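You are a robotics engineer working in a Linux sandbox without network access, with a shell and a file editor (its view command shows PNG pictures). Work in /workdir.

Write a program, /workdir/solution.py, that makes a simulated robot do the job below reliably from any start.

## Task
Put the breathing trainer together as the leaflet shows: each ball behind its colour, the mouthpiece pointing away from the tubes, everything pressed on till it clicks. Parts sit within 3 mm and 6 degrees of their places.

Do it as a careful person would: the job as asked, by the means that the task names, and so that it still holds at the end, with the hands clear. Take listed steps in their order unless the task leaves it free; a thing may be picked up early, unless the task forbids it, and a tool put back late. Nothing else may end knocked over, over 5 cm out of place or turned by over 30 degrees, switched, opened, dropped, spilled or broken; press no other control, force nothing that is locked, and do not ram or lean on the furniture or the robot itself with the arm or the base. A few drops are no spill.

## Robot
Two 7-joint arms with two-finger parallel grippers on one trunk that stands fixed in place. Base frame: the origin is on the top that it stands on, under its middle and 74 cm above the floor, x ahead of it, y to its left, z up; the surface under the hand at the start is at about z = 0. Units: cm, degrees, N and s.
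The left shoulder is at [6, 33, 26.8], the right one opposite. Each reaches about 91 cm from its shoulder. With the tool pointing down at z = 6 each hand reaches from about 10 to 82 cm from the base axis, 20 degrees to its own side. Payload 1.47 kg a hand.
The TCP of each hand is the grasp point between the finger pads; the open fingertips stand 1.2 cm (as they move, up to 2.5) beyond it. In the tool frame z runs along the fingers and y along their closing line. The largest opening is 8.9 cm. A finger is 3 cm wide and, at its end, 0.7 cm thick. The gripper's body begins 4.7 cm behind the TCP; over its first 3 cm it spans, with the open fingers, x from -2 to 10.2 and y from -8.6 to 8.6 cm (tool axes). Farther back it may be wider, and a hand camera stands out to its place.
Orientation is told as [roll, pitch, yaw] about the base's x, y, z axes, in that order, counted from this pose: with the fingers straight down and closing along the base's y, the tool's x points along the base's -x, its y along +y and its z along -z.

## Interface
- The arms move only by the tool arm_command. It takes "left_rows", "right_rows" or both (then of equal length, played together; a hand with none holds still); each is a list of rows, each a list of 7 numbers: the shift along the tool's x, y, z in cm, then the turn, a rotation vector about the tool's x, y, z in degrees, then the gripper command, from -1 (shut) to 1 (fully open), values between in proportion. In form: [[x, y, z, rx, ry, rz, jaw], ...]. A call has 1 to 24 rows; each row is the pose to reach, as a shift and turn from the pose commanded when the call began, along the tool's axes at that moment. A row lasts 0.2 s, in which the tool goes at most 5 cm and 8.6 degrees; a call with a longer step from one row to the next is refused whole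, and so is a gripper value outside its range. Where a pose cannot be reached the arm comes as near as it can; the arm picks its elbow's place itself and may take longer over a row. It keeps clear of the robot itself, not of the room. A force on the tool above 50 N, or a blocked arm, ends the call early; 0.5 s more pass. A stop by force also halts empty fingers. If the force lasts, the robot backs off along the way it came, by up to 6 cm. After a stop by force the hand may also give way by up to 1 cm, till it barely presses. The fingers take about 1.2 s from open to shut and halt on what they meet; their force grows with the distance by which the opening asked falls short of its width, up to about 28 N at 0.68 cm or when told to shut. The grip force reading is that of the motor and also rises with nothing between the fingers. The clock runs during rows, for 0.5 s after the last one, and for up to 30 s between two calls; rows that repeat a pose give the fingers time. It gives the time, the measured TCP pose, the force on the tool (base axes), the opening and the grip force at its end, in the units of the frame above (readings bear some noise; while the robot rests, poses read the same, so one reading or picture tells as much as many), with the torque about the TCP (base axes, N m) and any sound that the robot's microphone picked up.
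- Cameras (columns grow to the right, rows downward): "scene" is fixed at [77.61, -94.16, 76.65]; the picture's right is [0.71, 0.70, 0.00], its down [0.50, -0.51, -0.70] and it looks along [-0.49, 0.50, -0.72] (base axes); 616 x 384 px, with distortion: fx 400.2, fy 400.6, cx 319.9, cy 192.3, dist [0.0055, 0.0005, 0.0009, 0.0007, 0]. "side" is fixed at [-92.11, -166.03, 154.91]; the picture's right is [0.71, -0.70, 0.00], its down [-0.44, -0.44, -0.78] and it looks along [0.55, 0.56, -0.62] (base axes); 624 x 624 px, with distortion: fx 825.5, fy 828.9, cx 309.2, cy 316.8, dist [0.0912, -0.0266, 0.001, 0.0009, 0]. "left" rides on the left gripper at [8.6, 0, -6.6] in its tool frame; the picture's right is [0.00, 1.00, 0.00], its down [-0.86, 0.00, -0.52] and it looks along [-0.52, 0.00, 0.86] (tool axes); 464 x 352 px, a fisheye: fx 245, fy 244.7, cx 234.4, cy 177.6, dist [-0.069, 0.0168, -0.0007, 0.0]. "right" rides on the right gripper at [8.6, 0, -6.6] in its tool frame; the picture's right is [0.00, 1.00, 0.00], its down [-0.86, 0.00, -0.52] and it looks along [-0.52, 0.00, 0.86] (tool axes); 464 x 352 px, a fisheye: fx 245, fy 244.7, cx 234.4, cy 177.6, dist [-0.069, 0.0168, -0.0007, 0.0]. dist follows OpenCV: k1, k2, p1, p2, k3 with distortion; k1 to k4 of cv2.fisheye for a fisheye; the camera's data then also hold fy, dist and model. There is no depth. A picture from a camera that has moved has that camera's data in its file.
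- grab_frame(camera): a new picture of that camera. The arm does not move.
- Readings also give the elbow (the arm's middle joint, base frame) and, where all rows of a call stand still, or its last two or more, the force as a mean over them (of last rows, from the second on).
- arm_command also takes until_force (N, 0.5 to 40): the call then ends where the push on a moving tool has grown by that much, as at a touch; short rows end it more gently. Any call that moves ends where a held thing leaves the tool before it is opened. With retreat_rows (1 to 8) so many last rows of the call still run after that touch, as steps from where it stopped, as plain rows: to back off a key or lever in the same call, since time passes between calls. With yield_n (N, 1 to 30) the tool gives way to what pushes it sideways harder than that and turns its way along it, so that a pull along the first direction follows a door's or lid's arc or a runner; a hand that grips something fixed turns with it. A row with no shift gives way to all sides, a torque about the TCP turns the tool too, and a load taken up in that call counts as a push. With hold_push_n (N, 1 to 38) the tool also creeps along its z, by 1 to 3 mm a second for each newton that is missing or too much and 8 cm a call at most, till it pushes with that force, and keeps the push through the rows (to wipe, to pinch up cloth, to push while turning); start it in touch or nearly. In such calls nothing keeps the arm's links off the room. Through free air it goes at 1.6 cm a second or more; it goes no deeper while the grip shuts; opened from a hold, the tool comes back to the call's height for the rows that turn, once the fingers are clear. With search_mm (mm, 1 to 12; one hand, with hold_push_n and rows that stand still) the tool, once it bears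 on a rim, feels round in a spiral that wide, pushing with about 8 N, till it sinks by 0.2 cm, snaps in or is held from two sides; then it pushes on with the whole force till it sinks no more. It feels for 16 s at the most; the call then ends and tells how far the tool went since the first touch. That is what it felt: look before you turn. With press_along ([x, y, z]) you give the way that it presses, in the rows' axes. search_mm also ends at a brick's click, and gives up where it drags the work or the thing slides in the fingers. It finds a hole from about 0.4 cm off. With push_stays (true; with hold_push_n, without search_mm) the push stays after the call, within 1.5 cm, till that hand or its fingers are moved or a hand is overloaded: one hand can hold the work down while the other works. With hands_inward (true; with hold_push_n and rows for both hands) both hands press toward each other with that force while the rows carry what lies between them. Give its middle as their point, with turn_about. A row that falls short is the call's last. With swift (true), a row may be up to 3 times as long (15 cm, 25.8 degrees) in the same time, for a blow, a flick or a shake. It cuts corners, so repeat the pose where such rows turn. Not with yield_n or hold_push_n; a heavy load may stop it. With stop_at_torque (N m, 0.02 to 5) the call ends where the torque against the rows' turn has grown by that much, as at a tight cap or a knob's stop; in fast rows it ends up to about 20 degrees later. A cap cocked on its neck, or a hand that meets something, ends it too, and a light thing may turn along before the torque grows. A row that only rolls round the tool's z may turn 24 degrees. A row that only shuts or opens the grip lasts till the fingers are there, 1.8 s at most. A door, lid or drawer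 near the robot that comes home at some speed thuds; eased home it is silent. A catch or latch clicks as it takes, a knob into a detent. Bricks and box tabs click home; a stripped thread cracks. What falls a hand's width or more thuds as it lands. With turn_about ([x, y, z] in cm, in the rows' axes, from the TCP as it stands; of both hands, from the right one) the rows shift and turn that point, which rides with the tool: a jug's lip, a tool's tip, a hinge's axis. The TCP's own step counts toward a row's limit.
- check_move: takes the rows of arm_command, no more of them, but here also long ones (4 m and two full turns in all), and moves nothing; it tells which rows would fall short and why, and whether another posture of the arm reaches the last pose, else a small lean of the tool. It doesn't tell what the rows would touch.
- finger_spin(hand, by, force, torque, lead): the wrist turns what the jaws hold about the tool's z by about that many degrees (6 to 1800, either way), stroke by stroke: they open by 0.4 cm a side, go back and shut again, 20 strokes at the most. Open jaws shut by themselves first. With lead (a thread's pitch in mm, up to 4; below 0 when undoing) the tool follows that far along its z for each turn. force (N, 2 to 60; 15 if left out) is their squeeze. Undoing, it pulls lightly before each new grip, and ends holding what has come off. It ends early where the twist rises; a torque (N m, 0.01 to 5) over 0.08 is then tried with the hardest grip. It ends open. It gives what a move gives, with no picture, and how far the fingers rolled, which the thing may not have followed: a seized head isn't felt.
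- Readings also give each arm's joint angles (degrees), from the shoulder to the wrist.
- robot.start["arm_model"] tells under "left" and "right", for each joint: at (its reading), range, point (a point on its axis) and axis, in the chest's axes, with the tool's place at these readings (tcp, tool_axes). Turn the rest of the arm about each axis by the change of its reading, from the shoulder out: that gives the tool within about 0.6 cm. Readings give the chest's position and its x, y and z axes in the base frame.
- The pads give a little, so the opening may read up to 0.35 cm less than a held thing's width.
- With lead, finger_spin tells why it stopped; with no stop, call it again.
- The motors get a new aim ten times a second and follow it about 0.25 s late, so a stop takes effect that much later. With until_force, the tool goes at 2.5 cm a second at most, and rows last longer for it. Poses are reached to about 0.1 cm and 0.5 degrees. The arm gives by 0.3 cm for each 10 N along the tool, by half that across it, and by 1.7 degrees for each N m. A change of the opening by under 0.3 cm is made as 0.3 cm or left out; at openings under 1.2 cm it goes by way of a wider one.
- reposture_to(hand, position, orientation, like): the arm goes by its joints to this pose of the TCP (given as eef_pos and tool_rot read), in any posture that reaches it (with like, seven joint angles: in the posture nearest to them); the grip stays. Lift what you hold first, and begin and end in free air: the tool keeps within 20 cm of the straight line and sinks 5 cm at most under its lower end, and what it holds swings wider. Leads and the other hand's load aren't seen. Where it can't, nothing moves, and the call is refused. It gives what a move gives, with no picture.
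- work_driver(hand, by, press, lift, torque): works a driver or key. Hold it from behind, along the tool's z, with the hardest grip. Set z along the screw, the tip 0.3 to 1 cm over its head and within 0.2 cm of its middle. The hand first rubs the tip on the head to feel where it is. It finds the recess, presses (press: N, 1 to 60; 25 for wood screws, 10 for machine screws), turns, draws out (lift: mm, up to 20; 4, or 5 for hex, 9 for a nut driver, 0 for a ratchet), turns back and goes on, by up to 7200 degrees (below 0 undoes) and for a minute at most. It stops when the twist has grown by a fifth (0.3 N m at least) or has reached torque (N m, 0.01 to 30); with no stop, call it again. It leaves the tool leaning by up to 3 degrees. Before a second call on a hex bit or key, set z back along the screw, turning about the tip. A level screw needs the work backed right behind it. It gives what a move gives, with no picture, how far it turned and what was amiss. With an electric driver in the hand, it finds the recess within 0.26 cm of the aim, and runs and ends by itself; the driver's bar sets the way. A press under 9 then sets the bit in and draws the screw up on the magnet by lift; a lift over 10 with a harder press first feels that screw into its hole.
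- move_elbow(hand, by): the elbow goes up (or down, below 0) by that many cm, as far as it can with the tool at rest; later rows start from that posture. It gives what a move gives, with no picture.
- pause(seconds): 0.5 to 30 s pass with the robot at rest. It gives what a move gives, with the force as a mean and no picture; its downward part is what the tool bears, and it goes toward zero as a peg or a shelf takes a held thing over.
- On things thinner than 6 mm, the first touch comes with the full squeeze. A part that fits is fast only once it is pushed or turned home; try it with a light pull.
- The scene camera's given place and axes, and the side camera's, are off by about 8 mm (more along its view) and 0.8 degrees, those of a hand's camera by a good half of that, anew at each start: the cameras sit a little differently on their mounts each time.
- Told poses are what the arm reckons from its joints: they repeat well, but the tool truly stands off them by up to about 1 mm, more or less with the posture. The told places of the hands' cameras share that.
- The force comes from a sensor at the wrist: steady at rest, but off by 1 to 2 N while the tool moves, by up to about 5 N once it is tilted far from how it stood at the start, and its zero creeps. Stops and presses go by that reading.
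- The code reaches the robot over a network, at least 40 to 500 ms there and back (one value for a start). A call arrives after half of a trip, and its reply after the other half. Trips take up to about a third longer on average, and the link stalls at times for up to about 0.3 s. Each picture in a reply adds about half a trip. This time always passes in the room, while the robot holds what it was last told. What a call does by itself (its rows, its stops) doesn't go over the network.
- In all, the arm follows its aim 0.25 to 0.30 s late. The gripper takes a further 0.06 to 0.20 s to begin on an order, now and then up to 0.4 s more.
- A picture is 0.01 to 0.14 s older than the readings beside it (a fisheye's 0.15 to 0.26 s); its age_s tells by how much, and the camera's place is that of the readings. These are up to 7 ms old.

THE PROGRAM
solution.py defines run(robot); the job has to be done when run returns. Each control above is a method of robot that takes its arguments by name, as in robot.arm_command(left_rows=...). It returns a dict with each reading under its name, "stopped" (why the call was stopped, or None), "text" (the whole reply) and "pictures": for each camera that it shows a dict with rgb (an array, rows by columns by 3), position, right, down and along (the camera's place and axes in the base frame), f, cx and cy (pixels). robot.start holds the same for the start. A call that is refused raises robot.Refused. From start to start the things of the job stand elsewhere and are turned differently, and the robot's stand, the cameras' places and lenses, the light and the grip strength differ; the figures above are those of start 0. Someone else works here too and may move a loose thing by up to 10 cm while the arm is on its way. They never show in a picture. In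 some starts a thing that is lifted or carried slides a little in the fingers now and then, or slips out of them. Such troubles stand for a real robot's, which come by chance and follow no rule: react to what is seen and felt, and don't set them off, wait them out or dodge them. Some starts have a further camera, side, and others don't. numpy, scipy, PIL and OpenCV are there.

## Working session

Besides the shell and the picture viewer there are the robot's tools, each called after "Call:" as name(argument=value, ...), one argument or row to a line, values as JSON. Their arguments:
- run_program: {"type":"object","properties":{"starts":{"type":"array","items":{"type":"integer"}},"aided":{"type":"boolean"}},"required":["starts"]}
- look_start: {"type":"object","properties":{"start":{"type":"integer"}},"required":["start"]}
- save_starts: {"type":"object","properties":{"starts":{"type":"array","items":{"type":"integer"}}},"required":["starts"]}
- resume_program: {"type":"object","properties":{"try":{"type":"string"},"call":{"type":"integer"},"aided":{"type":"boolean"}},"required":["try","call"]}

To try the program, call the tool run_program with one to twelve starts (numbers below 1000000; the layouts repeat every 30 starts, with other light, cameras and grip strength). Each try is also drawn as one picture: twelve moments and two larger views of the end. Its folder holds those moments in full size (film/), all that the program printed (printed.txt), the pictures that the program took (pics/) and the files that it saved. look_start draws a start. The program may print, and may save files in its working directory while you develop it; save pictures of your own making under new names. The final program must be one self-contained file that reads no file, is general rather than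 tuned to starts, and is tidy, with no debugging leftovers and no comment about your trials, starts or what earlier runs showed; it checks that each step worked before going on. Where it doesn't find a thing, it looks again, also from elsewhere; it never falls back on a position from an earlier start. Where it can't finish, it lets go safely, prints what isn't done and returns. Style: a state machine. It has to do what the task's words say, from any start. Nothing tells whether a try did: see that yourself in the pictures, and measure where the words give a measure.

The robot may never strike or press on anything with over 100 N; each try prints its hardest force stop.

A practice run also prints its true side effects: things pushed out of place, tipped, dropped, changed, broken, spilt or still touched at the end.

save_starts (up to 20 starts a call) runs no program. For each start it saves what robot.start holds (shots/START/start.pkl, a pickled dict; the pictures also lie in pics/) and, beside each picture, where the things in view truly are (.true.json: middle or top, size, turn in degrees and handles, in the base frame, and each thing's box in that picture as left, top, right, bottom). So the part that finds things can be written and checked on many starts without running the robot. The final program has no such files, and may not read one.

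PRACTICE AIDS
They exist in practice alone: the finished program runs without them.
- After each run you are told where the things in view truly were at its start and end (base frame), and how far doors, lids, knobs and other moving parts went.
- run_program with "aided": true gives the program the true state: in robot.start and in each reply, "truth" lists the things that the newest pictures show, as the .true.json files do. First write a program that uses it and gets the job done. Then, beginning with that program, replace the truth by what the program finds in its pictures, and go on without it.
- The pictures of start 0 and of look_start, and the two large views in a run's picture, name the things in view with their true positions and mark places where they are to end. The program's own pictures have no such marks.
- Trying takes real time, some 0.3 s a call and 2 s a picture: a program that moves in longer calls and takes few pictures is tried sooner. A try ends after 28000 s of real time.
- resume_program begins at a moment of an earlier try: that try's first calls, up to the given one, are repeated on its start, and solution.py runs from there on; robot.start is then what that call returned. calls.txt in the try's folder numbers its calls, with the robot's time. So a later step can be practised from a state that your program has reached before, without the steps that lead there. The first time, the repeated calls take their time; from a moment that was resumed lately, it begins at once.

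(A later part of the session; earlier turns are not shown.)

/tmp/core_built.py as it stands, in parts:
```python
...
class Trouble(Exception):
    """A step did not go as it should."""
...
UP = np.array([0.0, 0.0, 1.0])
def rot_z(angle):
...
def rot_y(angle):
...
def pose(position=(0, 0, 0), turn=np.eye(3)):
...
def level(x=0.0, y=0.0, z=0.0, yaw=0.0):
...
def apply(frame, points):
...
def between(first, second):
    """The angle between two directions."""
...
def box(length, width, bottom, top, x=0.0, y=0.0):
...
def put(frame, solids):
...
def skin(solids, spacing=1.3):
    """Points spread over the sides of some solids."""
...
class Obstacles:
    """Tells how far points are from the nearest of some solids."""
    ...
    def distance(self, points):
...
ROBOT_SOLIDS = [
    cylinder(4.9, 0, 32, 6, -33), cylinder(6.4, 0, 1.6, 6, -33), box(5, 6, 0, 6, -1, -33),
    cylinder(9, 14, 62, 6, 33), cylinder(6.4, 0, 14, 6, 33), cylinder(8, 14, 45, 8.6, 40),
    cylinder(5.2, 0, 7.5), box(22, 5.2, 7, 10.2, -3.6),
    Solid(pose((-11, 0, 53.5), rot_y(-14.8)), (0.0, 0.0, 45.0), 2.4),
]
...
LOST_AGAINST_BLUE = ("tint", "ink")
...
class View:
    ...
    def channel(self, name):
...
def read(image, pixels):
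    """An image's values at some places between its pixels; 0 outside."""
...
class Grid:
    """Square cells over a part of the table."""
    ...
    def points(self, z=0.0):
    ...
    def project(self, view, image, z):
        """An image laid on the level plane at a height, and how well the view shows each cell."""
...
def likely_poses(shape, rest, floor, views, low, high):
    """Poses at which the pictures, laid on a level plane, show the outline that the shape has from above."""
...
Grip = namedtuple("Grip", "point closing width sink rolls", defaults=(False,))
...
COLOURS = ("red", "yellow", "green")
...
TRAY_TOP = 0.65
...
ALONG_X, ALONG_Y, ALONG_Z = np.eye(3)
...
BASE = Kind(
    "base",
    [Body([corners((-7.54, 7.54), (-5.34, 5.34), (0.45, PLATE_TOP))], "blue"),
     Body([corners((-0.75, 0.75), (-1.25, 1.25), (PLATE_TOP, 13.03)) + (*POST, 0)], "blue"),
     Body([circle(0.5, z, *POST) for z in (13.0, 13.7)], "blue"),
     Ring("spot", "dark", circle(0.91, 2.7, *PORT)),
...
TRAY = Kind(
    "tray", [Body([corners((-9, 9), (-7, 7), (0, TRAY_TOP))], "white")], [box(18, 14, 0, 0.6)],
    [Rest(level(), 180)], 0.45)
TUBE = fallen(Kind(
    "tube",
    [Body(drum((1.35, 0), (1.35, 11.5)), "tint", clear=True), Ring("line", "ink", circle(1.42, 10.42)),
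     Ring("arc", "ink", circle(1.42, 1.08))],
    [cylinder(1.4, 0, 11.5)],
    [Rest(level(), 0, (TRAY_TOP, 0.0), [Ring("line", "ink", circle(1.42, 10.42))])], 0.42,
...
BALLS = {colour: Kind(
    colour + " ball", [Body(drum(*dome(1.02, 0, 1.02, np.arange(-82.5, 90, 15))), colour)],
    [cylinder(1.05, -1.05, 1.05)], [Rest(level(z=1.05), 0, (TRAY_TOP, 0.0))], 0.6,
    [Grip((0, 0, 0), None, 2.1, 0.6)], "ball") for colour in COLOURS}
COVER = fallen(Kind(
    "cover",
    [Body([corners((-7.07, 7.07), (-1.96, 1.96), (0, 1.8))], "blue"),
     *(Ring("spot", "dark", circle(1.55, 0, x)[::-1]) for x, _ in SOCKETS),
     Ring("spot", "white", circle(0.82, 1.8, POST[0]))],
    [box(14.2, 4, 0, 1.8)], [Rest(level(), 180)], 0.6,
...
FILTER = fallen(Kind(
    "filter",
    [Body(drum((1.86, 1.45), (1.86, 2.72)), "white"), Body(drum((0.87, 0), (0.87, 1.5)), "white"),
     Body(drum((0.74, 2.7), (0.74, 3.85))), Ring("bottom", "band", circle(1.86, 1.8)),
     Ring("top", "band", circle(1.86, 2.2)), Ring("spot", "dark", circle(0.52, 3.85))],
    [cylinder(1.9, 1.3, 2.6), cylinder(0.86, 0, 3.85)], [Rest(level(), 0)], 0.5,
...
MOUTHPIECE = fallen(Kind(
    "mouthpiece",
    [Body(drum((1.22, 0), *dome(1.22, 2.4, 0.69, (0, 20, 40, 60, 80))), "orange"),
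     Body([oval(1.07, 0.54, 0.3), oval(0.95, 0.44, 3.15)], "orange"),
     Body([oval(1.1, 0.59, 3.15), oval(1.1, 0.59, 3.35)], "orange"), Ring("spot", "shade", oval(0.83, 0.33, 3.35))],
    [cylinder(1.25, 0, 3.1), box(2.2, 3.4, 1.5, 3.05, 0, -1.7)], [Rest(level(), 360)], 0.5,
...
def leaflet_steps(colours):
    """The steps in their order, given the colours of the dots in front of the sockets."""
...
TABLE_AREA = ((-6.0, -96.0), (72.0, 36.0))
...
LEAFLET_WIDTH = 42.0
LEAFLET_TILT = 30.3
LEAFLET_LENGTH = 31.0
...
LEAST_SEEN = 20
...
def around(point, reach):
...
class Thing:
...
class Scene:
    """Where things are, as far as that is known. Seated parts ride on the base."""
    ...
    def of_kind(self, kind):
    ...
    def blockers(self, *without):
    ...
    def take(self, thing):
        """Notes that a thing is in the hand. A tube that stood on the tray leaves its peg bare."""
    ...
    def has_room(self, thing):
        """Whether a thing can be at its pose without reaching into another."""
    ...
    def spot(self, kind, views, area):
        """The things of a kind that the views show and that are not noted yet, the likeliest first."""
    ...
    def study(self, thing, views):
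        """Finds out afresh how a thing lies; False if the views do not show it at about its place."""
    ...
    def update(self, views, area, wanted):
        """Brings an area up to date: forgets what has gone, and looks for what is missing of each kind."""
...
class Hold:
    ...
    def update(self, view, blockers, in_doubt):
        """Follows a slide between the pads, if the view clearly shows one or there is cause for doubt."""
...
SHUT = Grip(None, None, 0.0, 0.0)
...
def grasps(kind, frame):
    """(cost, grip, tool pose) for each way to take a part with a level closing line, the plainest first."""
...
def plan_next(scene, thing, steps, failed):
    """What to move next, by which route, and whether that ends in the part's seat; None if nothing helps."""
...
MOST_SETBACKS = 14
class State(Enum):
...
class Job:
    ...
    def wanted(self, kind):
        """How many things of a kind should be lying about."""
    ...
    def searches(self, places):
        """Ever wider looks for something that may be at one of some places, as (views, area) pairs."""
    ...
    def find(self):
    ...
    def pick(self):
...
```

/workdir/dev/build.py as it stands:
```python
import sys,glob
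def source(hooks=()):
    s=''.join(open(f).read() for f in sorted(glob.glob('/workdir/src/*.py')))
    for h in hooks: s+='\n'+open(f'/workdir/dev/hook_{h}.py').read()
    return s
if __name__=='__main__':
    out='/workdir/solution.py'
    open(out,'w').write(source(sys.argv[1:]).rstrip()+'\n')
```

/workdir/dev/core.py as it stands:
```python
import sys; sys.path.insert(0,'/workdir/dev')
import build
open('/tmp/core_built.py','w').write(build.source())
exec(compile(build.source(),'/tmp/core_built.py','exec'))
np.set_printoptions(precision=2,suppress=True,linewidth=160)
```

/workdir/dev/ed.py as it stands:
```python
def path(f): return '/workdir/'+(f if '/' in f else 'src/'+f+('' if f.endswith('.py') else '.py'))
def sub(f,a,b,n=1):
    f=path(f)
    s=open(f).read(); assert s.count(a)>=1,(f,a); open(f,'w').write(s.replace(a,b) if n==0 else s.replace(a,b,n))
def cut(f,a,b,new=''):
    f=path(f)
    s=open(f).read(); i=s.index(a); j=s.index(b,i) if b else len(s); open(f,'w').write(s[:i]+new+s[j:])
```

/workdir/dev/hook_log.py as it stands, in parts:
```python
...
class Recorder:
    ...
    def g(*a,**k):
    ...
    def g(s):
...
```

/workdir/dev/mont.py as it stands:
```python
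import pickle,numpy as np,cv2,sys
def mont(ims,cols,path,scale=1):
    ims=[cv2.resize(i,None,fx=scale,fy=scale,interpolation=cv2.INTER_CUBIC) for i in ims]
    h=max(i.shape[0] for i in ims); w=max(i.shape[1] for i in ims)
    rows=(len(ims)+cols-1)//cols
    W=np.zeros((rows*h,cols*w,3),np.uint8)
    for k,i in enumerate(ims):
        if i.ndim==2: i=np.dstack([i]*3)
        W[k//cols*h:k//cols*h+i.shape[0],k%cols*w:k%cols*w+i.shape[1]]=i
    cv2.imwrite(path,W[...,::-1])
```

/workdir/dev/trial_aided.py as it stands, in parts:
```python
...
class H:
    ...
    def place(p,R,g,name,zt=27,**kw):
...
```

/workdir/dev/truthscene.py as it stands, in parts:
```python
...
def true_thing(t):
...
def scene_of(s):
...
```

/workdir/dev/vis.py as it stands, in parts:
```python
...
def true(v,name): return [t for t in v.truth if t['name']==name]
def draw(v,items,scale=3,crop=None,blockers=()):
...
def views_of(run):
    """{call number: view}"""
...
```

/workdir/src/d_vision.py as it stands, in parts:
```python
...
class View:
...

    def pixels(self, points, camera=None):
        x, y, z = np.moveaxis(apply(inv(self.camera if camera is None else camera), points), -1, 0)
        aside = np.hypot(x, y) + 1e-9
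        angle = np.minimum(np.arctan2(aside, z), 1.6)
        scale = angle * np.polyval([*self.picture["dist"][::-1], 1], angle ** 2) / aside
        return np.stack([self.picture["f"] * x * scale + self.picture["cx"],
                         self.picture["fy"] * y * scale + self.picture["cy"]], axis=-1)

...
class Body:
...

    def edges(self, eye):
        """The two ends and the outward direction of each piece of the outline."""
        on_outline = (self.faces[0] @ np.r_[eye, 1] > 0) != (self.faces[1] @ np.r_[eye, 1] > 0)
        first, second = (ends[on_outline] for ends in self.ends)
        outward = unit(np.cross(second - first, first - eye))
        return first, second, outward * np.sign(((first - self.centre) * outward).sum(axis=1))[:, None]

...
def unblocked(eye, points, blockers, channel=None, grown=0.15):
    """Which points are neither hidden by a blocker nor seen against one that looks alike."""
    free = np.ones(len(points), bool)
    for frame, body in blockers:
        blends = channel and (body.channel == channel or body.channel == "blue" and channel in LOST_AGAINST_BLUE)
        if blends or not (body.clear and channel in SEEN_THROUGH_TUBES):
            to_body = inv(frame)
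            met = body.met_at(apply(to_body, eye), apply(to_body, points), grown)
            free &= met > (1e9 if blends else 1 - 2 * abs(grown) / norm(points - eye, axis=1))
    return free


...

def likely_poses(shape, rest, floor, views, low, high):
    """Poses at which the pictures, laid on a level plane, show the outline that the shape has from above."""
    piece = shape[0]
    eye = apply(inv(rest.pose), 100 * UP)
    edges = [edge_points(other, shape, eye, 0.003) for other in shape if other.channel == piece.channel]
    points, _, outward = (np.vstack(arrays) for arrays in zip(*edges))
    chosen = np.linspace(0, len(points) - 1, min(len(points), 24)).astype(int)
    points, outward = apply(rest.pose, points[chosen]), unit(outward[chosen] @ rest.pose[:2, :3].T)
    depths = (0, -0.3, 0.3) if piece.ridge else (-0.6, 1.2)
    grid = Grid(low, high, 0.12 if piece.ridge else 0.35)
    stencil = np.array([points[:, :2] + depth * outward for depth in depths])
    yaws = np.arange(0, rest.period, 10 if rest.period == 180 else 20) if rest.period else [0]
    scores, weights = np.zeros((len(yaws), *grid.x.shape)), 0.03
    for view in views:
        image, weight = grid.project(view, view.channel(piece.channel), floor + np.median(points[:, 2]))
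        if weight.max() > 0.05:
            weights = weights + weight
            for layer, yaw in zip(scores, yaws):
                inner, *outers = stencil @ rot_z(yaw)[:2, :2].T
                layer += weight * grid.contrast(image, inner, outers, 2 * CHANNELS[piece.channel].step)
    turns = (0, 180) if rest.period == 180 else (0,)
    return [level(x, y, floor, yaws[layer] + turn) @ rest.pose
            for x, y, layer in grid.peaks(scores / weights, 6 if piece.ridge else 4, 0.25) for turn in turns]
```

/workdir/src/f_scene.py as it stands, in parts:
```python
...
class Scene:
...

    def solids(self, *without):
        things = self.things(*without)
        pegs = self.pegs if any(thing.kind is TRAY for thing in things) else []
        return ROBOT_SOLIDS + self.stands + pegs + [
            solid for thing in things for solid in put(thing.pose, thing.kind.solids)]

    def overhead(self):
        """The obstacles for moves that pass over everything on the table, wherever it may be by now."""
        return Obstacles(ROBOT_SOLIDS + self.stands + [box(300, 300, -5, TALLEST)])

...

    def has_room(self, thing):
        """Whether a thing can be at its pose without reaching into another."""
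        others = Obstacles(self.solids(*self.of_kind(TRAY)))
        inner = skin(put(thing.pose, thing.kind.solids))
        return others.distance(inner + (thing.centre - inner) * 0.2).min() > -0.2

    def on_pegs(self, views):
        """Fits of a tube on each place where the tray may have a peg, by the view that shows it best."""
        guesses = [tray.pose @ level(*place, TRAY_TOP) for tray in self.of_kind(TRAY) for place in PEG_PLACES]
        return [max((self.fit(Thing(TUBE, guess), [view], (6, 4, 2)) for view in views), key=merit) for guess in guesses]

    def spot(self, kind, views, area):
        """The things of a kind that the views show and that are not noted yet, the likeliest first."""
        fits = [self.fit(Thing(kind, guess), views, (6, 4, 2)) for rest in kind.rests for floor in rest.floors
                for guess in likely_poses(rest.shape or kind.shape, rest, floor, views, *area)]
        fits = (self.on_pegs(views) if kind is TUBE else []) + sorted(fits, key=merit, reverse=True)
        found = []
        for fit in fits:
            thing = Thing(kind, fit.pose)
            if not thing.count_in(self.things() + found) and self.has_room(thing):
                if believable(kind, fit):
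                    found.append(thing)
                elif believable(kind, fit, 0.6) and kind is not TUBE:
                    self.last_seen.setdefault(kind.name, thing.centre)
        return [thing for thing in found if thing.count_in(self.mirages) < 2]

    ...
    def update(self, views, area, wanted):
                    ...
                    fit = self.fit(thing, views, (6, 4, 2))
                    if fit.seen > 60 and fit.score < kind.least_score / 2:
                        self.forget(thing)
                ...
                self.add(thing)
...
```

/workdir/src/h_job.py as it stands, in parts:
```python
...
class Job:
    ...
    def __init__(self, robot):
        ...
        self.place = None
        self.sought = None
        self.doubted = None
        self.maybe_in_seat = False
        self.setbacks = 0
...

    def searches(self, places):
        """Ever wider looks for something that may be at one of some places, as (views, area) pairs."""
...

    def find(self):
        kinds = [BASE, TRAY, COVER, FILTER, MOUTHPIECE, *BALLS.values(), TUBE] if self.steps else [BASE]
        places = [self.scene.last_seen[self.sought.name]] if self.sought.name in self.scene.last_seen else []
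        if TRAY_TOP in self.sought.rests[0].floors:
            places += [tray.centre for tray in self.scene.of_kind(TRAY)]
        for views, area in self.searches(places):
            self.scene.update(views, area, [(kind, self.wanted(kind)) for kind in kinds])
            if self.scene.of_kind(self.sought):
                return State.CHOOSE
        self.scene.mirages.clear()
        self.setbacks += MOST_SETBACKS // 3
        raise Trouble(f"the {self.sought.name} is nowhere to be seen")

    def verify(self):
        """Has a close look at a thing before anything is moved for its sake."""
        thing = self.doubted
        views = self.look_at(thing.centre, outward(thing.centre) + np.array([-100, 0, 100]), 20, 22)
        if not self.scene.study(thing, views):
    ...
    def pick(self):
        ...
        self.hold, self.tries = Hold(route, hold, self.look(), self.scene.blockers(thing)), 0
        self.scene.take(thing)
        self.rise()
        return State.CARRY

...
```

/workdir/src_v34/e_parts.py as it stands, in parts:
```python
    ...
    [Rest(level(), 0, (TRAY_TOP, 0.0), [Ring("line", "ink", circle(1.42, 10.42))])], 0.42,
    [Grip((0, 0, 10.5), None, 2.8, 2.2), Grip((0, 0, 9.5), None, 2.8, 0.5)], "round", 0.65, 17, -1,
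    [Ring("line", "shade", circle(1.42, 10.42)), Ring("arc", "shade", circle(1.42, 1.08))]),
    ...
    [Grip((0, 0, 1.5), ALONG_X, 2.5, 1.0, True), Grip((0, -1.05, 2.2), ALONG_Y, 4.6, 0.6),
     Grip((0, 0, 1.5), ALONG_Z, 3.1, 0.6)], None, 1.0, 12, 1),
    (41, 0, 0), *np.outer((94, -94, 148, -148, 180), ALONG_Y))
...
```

View /tmp/o.png

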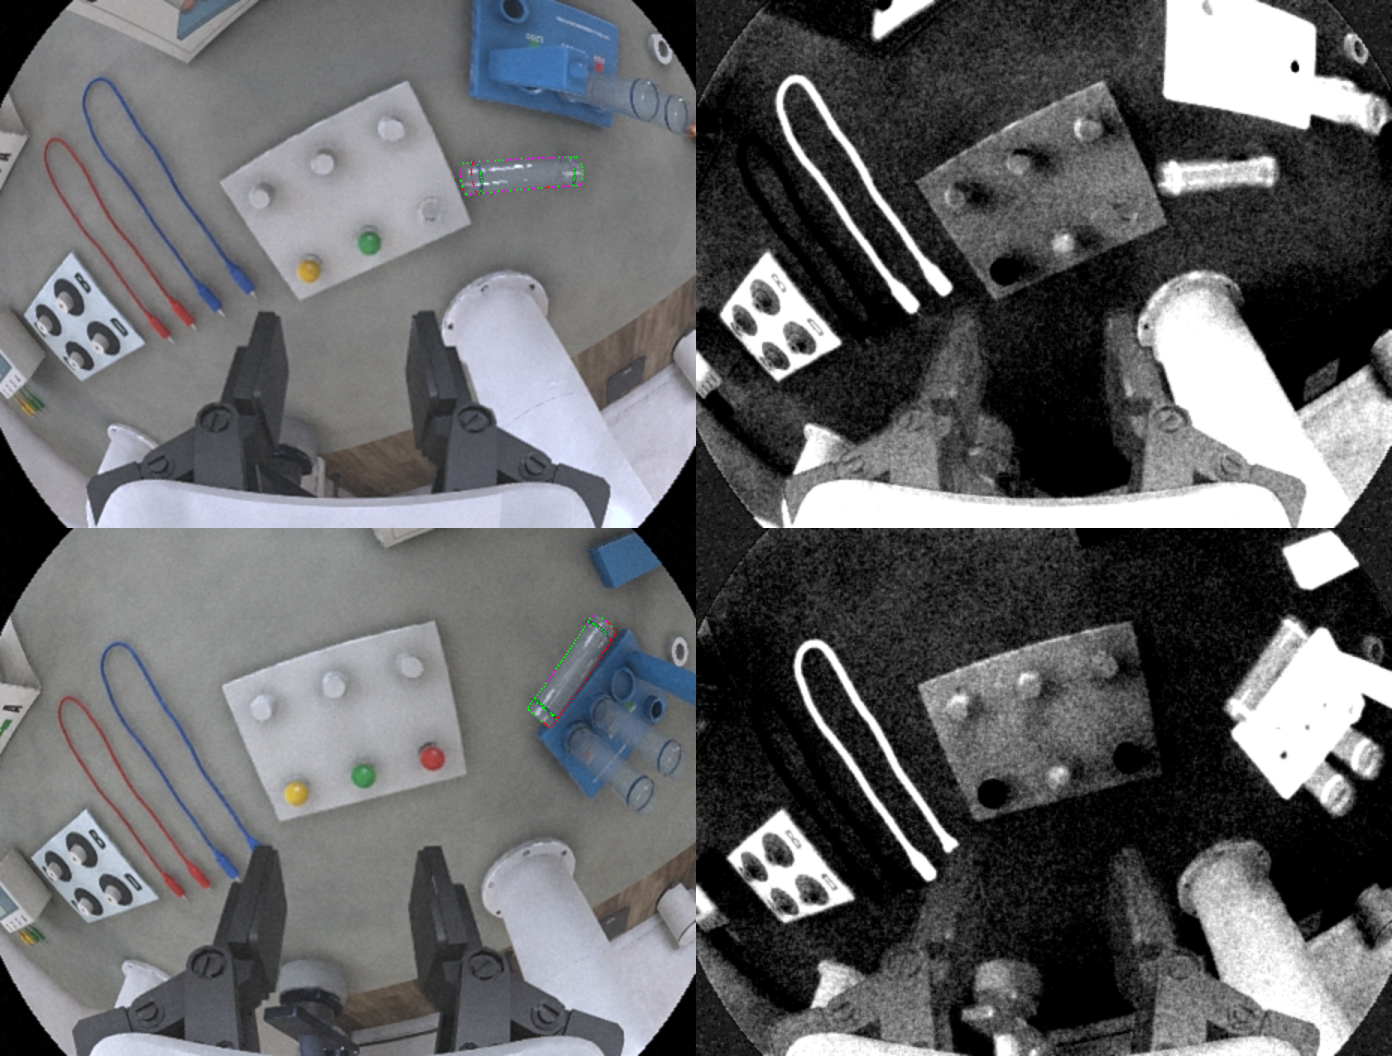

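```bash
cd /workdir && sed -n '/DROP mouthpiece/,$p' runs/036_start31/log.txt | grep "plan \|track mouth\|study\|SLID\|!!\|NUDGE" | cut -c1-160 | head -26; grep leaflet runs/036_start31/log.txt runs/036_start46/log.txt | cut -c1-200; grep -m4 "study\|plan None" runs/036_start34/log.txt | cut -c1-150;  sed -n '/tub/,$p' runs/036_start57/log.txt | grep "plan ('tube\|track tube\|study tube\|SLID\|!!" | cut -c1-170 | sed -n 10,36p
```

```text
   !! Trouble the part slipped out of the fingers | call 505 tool [34.45 -72.88 9.49] gap 0.0 None [-0.1, -0.2, 0.4]
   study mouthpiece True 3 views [0.93 0.93 0.87 0.86 0.86]  err [0.19 0.03 0.07] tilt 46.0/46
   plan ('mouthpiece', False, 'lean 0>0 cost 0.0', '[34.79 -71.67 0.94]', '[39.99 -68.67 0.94]')
NUDGE call 533 t None cpu 114
   track mouthpiece True 1.00/48 err [0.13 0.01 0.07] tilt 46.0/46
   study mouthpiece True 3 views [0.85 0.84 0.65 0.65 0.64]  err [0.14 -0.01 0.03] tilt 43.9/46
   plan ('mouthpiece', False, 'lean 0>0 cost 0.0', '[38.96 -70.68 0.88]', '[42.82 -75.28 0.88]')
NUDGE call 551 t None cpu 122
   track mouthpiece True 0.79/52 err [0.11 -0.01 0.03] tilt 43.9/46
   study mouthpiece True 3 views [0.92 0.92 0.85 0.83 0.51]  err [0.19 -0.01 0.08] tilt 46.7/46
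   plan ('mouthpiece', False, 'lean 0>0 cost 0.0', '[41.09 -76.50 0.96]', '[46.28 -79.50 0.96]')
NUDGE call 569 t None cpu 131
   track mouthpiece True 0.93/53 err [0.21 -0.03 0.08] tilt 46.7/46
   study mouthpiece False 3 views [0.13 0.12 0.11 0.11 0.10]  err [4.69 -2.51 0.08] tilt 46.7/46
   !! Trouble the mouthpiece is not where it was | call 587 tool [46.48 -76.61 23.62] gap 0.0 None None
   study mouthpiece True 3 views [0.93 0.90 0.89 0.87 0.86]  err [0.19 -0.01 0.08] tilt 46.2/46
   plan ('mouthpiece', False, 'lean 0>0 cost 0.0', '[41.69 -77.07 0.95]', '[46.89 -80.07 0.95]')
NUDGE call 602 t None cpu 150
   track mouthpiece True 0.97/55 err [0.20 -0.00 0.08] tilt 46.2/46
   study mouthpiece False 3 views [0.90 0.88 0.13 0.12 0.12]  err [3.99 -2.01 0.08] tilt 46.2/46
   !! Trouble the mouthpiece is not where it was | call 620 tool [47.21 -77.07 23.62] gap 0.0 None None
   study mouthpiece True 3 views [0.92 0.92 0.91 0.91 0.87]  err [0.15 -0.05 0.08] tilt 47.5/46
   plan None
   !! Trouble the mouthpiece is not where it was | call 635 tool [43.45 -75.05 23.62] gap 0.0 None None
   study mouthpiece True 3 views [0.90 0.90 0.89 0.89 0.83]  err [0.13 -0.05 0.06] tilt 47.0/46
   plan None
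runs/036_start31/log.txt:   leaflet ['[48.00 -48.00 0.00]', '[50.25 21.75 0.00]'] []
runs/036_start46/log.txt:   leaflet ['[45.00 -37.50 0.00]', '[50.25 34.50 0.00]'] []
   study tube True 3 views [0.75 0.74 0.71 0.71 0.68]  err [0.09 -0.02 0.00] tilt 90.1/90
   plan None
   study tube True 3 views [0.76 0.76 0.76 0.67 0.67]  err [0.11 -0.05 0.00] tilt 90.4/90
   plan None
   track tube True 0.83/54 0.78/89 0.78/88 err [0.08 -0.01 0.00] tilt 0.0/0
   study tube True 3 views [0.87 0.82 0.81 0.76 0.73]  err [0.12 -0.13 0.30] tilt 93.4/93
   plan ('tube', False, 'lean 40>53 cost 11.6', '[34.29 -35.95 2.34]', '[39.00 -27.00 0.00]')
   track tube True 0.56/128 err [0.11 -0.15 0.30] tilt 93.4/93
   track tube True 0.60/170 0.66/298 0.55/298 err [0.10 -0.16 0.30] tilt 93.5/93
   !! Trouble the part slipped out of the fingers | call 160 tool [36.71 -46.09 11.90] gap 0.0 stopped in row 5 (right hand): the held thing left the tool; the commanded 
   study tube True 3 views [0.88 0.87 0.77 0.73 0.63]  err [0.09 -0.14 0.30] tilt 93.3/93
   plan ('tube', False, 'lean 0>7 cost 14.6', '[32.64 -36.39 2.33]', '[40.02 -26.88 1.35]')
   track tube True 0.63/130 err [0.15 -0.19 0.30] tilt 93.3/93
   track tube True 0.70/181 0.75/308 0.68/311 err [0.15 -0.22 0.30] tilt 93.3/93
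   plan ('tube', False, 'lean 40>50 cost 10.2', '[40.02 -26.88 1.35]', '[45.00 -24.00 0.00]')
   track tube True 0.67/142 err [0.09 -0.13 -0.05] tilt 90.0/90
   track tube True 0.62/161 0.64/301 0.63/301 err [0.18 -0.10 -0.05] tilt 88.1/90
   hold (36, 0.21) 0.36/50 saw [-0.26 -0.00 -0.16 -0.00 0.35 0.00] SLID [0.09 0.00 -0.19 -0.00 21.01 0.00] gap 2.81 err [1.44 0.03 0.73] tilt 21.2/2 n 223
   plan ('tube', True, 'lean 0>0 cost 0.4', '[45.00 -24.00 0.00]', '[23.14 -52.44 1.65]')
   track tube False 0.15/34 err [0.20 2.60 4.35] tilt 0.0/90
   !! Trouble the tube is not where it was | call 235 tool [44.98 -24.04 26.80] gap 4.39 None None
   study tube True 3 views [0.76 0.73 0.73 0.72 0.64]  err [0.14 -0.10 -0.05] tilt 90.3/90
   plan ('tube', False, 'lean 0>0 cost 14.8', '[45.09 -20.95 1.38]', '[40.02 -26.88 1.35]')
   track tube True 0.71/127 err [0.14 -0.07 -0.05] tilt 90.3/90
   track tube True 0.66/183 0.69/311 0.65/310 err [0.13 -0.01 -0.05] tilt 90.1/90
   plan ('tube', False, 'lean 40>50 cost 10.2', '[40.02 -26.88 1.35]', '[45.00 -24.00 0.00]')
   track tube True 0.60/137 err [0.04 -0.15 -0.05] tilt 90.0/90
   track tube True 0.61/161 0.56/294 0.56/294 err [0.16 -0.07 -0.05] tilt 88.0/90
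   plan ('tube', True, 'lean 0>0 cost 0.4', '[45.00 -24.00 0.00]', '[23.14 -52.44 1.65]')
   track tube True 0.65/34 err [0.13 -0.14 -0.05] tilt 0.0/0
   track tube True 0.85/54 0.77/88 0.77/88 err [0.09 -0.14 -0.05] tilt 0.0/0
```

View /workdir/runs/036_start31/film.png

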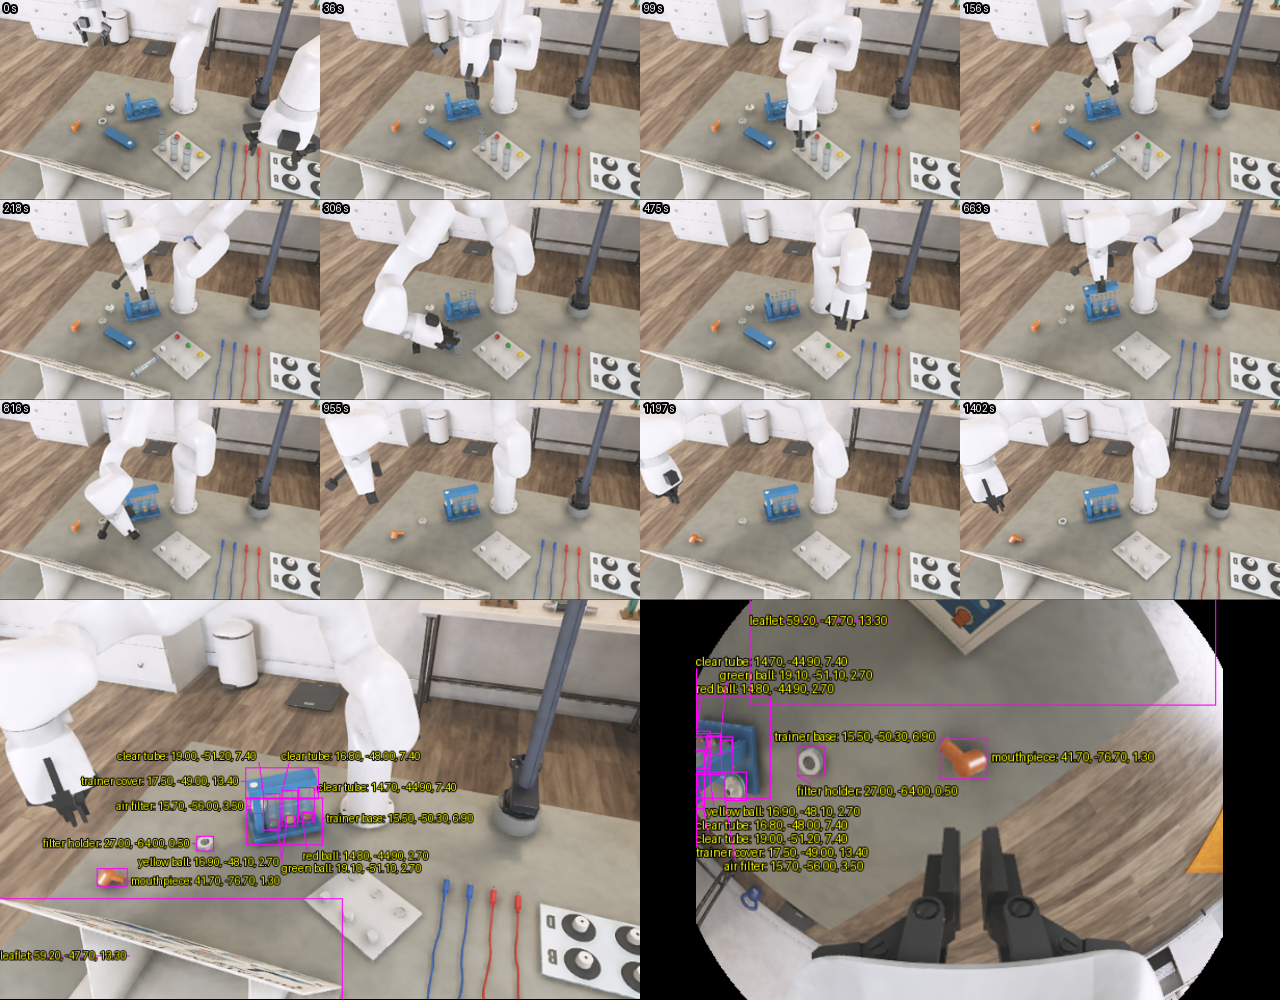

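```bash
cd /workdir/dev && cat > /tmp/a.py <<'E'
import sys; sys.path.insert(0,'/workdir/dev')
from vis import *
V=views_of('036_start31'); vs=[V[n] for n in sorted(V) if 524<n<=533]; print([v.n for v in vs])
t=true(vs[0],'mouthpiece')[0]; print(t)
sc=Scene(); th=Thing(MOUTHPIECE,level(*t['centre'][:2])); sc.loose.append(th); print(sc.study(th,vs)); print(th.pose)
print([r.pose[2] for r in MOUTHPIECE.rests])
print(len(grasps(MOUTHPIECE,th.pose)))
cv2.imwrite('/tmp/o.png',np.hstack([draw(v,[(MOUTHPIECE.shape,th.pose)],6,420) for v in vs])[...,::-1])
E
python3 /tmp/a.py; grep -h "study mouthpiece True" ../runs/*/log.txt | grep -o "tilt.*" | cut -d/ -f2 | sort -n | uniq -c | tr '\n' ' '
```

```text
[527, 530, 533]
{'name': 'mouthpiece', 'centre': [32.8, -72.0, 1.3], 'size': [2.5, 4.6, 3.1], 'yaw': -86.0, 'tilt': 46, 'foot_top_z': [-1.6, 4.3]}
True
[[  0.07   0.76  -0.64  34.79]
 [ -0.92  -0.2   -0.33 -71.66]
 [ -0.38   0.61   0.69   0.95]
 [  0.     0.     0.     1.  ]]
[array([0., 0., 1., 0.]), array([0.  , 0.66, 0.75, 0.8 ]), array([-1.  ,  0.  , -0.07,  1.38]), array([ 1.  ,  0.  , -0.07,  1.38]), array([-0.53,  0.  , -0.85,  2.91]), array([ 0.53,  0.  , -0.85,  2.91]), array([-0.  ,  0.  , -1.  ,  3.08])]
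0
     12 46      24 94       2 148       2 179 
```

View /tmp/o.png

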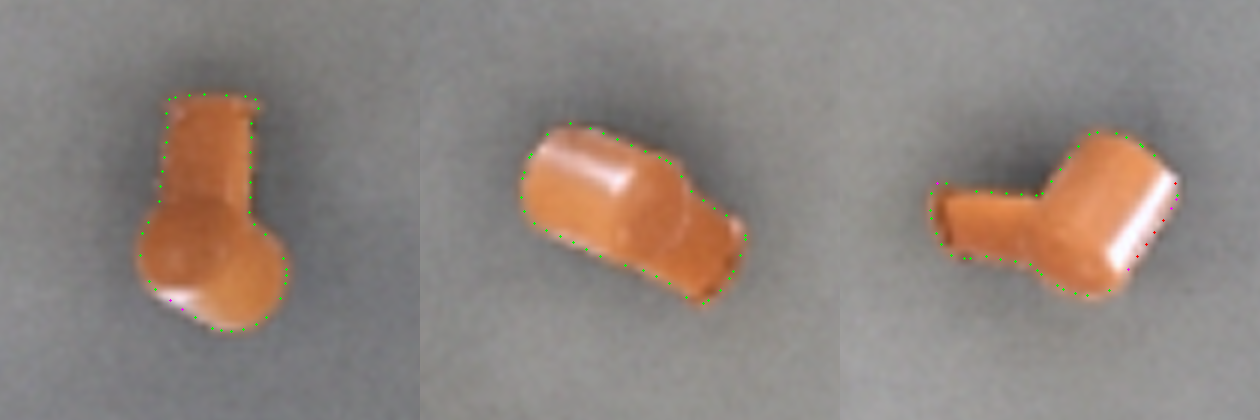

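```bash
cd /workdir/dev && python3 - <<'E'
from ed import *
# grips
sub('e_parts','''    [Grip((0, 0, 10.5), None, 2.8, 2.2), Grip((0, 0, 9.5), None, 2.8, 0.5)], "round", 0.65, 17, -1,''',
'''    [Grip((0, 0, 10.5), None, 2.8, 2.2), *(Grip((0, 0, z), None, 2.8, 0.5) for z in (9.5, 5.75, 2.0))],
    "round", 0.65, 17, -1,''')
sub('e_parts','''     Grip((0, 0, 1.5), ALONG_Z, 3.1, 0.6)], None''','''     Grip((0, 0, 1.5), ALONG_Z, 3.1, 0.6), Grip((0, 0, 1.5), None, 2.5, 0.8)], None''')
# masks
sub('d_vision','''    def pixels(self, points, camera=None):''','''    def channel_without(self, name, blockers):
        """A channel in which the blockers that stand out in it are painted over like the table."""
        image = self.channel(name).copy()
        shade = float(np.median(image[self.usable > 0]))
        for frame, body in blockers:
            if body.stands_out_in(name):
                outline = self.pixels(apply(frame, np.vstack([*body.ends, sum(body.ends) / 2])))
                cv2.fillConvexPoly(image, cv2.convexHull(outline.round().astype(np.int32)), shade)
        return image

    def pixels(self, points, camera=None):''')
sub('d_vision','''    def edges(self, eye):
        """The two ends''','''    def stands_out_in(self, channel):
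        return bool(channel) and (self.channel == channel or self.channel == "blue" and channel in LOST_AGAINST_BLUE)

    def edges(self, eye):
        """The two ends''')
sub('d_vision','''        blends = channel and (body.channel == channel or body.channel == "blue" and channel in LOST_AGAINST_BLUE)
''','''        blends = body.stands_out_in(channel)
''')
sub('d_vision','def likely_poses(shape, rest, floor, views, low, high):','def likely_poses(shape, rest, floor, views, blockers, area):')
sub('d_vision','grid = Grid(low, high, 0.12','grid = Grid(*area, 0.12')
sub('d_vision','''        image, weight = grid.project(view, view.channel(piece.channel), floor + np.median(points[:, 2]))
''','''        image = view.channel_without(piece.channel, blockers)
        image, weight = grid.project(view, image, floor + np.median(points[:, 2]))
''')
sub('f_scene','likely_poses(rest.shape or kind.shape, rest, floor, views, *area)]','likely_poses(rest.shape or kind.shape, rest, floor, views, self.blockers(), area)]')
sub('f_scene','fit.seen > 60 and','fit.seen > 1.5 * LEAST_SEEN and')
cut('f_scene','    def solids(self','    def overhead','''    def solids_of_things(self, *without):
        things = self.things(*without)
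        pegs = self.pegs if any(thing.kind is TRAY for thing in things) else []
        return pegs + [solid for thing in things for solid in put(thing.pose, thing.kind.solids)]

    def solids(self, *without):
        return ROBOT_SOLIDS + self.stands + self.solids_of_things(*without)

''')
cut('f_scene','    def has_room','    def on_pegs','''    def has_room(self, thing):
        """Whether a thing can be at its pose without reaching into another or lying under a stand."""
        others = Obstacles(ROBOT_SOLIDS + self.solids_of_things(*self.of_kind(TRAY)))
        outer = skin(put(thing.pose, thing.kind.solids))
        inner = outer + (thing.centre - outer) * 0.2
        return others.distance(inner).min() > -0.2 and np.median(Obstacles(self.stands).distance(inner)) > -0.5

''')
# resumed searches
sub('h_job','''        self.sought = None
''','''        self.sought = None
        self.searches = {}
''')
sub('h_job','def searches(self, places):','def search(self, places):')
cut('h_job','    def find(self):','    def verify','''    def find(self):
        """Goes on with the search for a kind of thing; it is begun afresh after each pick."""
        name = self.sought.name
        kinds = [BASE, TRAY, COVER, FILTER, MOUTHPIECE, *BALLS.values(), TUBE] if self.steps else [BASE]
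        places = [self.scene.last_seen[name]] if name in self.scene.last_seen else []
        if TRAY_TOP in self.sought.rests[0].floors:
            places += [tray.centre for tray in self.scene.of_kind(TRAY)]
        for views, area in self.searches.setdefault(name, self.search(places)):
            self.scene.update(views, area, [(kind, self.wanted(kind)) for kind in kinds])
            if self.scene.of_kind(self.sought):
                return State.CHOOSE
        self.searches.clear()
        self.scene.mirages.clear()
        self.setbacks += MOST_SETBACKS // 3
        raise Trouble(f"the {name} is nowhere to be seen")

''')
sub('h_job','''        self.scene.take(thing)
''','''        self.scene.take(thing)
        self.searches.clear()
''')
E
cat > /tmp/a.py <<'E'
import sys; sys.path.insert(0,'/workdir/dev')
from vis import *
from truthscene import true_thing,scene_of
import time
for run,ns,kind in (('036_start56',(206,209),TUBE),('036_start56',(212,215,218,221,224,227),TUBE),('036_start68',(228,231),TUBE),('036_start68',(234,237,240,243,246,249),TUBE),('036_start46',(407,410),COVER),('036_start46',(414,417),COVER)):
    V=views_of(run); ns=[n for n in ns if n in V]; vs=[V[n] for n in ns]
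    T={t['name']+str(t['centre']):t for v in vs for t in v.truth}.values(); sc=Scene()
    for t in T:
        th=true_thing(t)
        if th and th.kind is kind and 60<t['tilt']: tt=t
        elif th: sc.loose.append(th)
    sc.stands=put(level(45,-37.5,0,0)@pose(turn=rot_y(LEAFLET_TILT)),[box(12,LEAFLET_WIDTH+2,0,LEAFLET_LENGTH,6)])
    t0=time.time(); F=sc.spot(kind,vs,around(np.array(tt['centre'])+(5,5,0),16) if len(ns)==2 else TABLE_AREA); print(run,tt['centre'],[f.centre for f in F],'%.1fs'%(time.time()-t0))
def chain(s,ki,F):
    sc=scene_of(s); g=sc.grid; sc.bare=(g.y>-85)&(g.y<10)&(g.x<46)&(g.x>-2); steps=leaflet_steps(COLOURS)
    if sc.stands is None: sc.stands=put(level(45,-37.5,0,0)@pose(turn=rot_y(LEAFLET_TILT)),[box(12,LEAFLET_WIDTH+2,0,LEAFLET_LENGTH,6)])
    for st in steps[:ki]: sc.take(sc.of_kind(st.kind)[0]); sc.seated.append(st)
    kind=steps[ki].kind; sc.take(sc.of_kind(kind)[0]); th=Thing(kind,F); sc.loose.append(th); out=[]; t0=time.time()
    for k in range(6):
        P=plan_next(sc,th,steps,())
        if not P: out.append('NONE'); break
        t,R=P.thing,P.route
        if P.to_seat: break
        out.append('%s%s g%s(%d>%d)tilt%d'%(R.kind.name[0],'NUDGE' if R.grip is SHUT else '',[i for i,g in enumerate(R.kind.grips) if g is R.grip],between(R.pick.tool[:3,2],-UP),between(R.place.tool[:3,2],-UP),between(R.place.part[:3,2],UP))); t.pose=R.place.part
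    print(s,kind.name,'%.0fs'%(time.time()-t0),*out)
R=Rotation.from_matrix([[.07,.76,-.64],[-.92,-.2,-.33],[-.38,.61,.69]]).as_matrix()
for y in (0,90,180,270): chain(1,8,pose((34.8,-71.7,.95),rot_z(y)@R))
for y in (149,-31): chain(4,2,level(15.6,-27.1,.65,y)@TUBE.rests[1].pose)
for y in (123,-57): chain(8,2,level(29.5,-42,0,y)@TUBE.rests[1].pose)
chain(16,6,level(47.5,-62.1,0,173)@COVER.rests[3].pose)
E
python3 /tmp/a.py
```

```text
036_start56 [21.0, -40.5, 1.4] [array([ 20.95, -40.48,   1.35])] 0.7s
036_start56 [21.0, -40.5, 1.4] [array([ 20.87, -41.16,   1.35])] 4.4s
036_start68 [29.5, -42.0, 1.4] [array([ 29.44, -42.12,   1.35])] 0.6s
036_start68 [29.5, -42.0, 1.4] [array([ 29.58, -42.06,   1.35])] 4.0s
036_start46 [47.5, -62.1, 0.9] [array([ 47.38, -62.  ,   0.9 ]), array([ 43.73, -61.5 ,   0.9 ])] 2.4s
036_start46 [47.5, -62.1, 0.9] [array([ 47.41, -62.01,   0.9 ])] 2.2s
1 mouthpiece 1s m g[3](31>15)tilt0
1 mouthpiece 1s m g[3](40>6)tilt0
1 mouthpiece 1s m g[3](22>24)tilt0
1 mouthpiece 3s m g[3](11>20)tilt41 m g[0](31>10)tilt0
4 tube 0s NONE
4 tube 0s NONE
8 tube 26s b g[0](0>0)tilt0 t g[2](0>15)tilt89 t g[1](40>50)tilt0
8 tube 20s b g[0](0>0)tilt0 t g[1](52>38)tilt0
16 cover 4s c g[1](58>32)tilt89 c g[1](58>32)tilt0
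```

```bash
cd /workdir/dev && python3 - <<'E'
s=open('/tmp/a.py').read()
s=s[:s.index('for run,ns,kind')]+s[s.index('def chain'):s.index('R=Rotation')].replace("th=Thing(kind,F);","th=Thing(kind,F); sc.loose=[t for t in sc.loose if t.kind.name not in ('green ball','yellow ball')];")+"for y in (149,-31): chain(4,2,level(15.6,-27.1,.65,y)@TUBE.rests[1].pose)"
exec(s)
E
(timeout 570 python3 t_plan.py > /tmp/plan_new.txt; diff <(cut -d' ' -f1,3- /tmp/plan_old.txt) <(cut -d' ' -f1,3- /tmp/plan_new.txt) | cut -c1-230 | head -40; grep -c NONE /tmp/plan_new.txt; wc -l /tmp/plan_new.txt)
```

```text
4 tube 0s NONE
4 tube 0s NONE
6c6
< 5 move mou (13,-41,-77)>(36,-34,0) 40/0.7>40/2.2 | move mou (36,-34,0)>(36,-36,-150) 40/0.5>1/0.2
---
> 5 move mou (13,-41,-77)>(19,-40,-77) 31/0.9>31/0.5 | move mou (19,-40,-77)>(36,-34,0) 31/0.3>31/1.5 | move mou (36,-34,0)>(36,-36,-150) 40/0.5>1/0.2
8c8
< 7 move mou (23,-16,-88)>(33,-21,-150) 0/1.9>41/2.3
---
> 7 move mou (23,-16,-88)>(33,-21,180) 0/1.9>41/2.8
17c17
< 16 move cov (46,-69,-188)>(24,-63,0) 0/0.1>0/0.1
---
> 16 move cov (46,-69,-188)>(24,-63,0) 0/0.2>0/0.1
20c20
< 19 move bas (24,-40,-149)>(24,-39,90) 31/0.2>31/1.9 | tub 31/0.1>31/4.4 | move mou (20,-56,-133)>(24,-54,120) 0/0.5>41/2.3
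---
> 19 move bas (24,-40,-149)>(24,-39,90) 31/0.2>31/1.9 | move mou (20,-56,-133)>(24,-54,120) 0/0.5>41/2.3
0
30 /tmp/plan_new.txt
```

```bash
cd /workdir && python3 dev/build.py log topple && cp -r src src_v36
```

```text
(no output)
```

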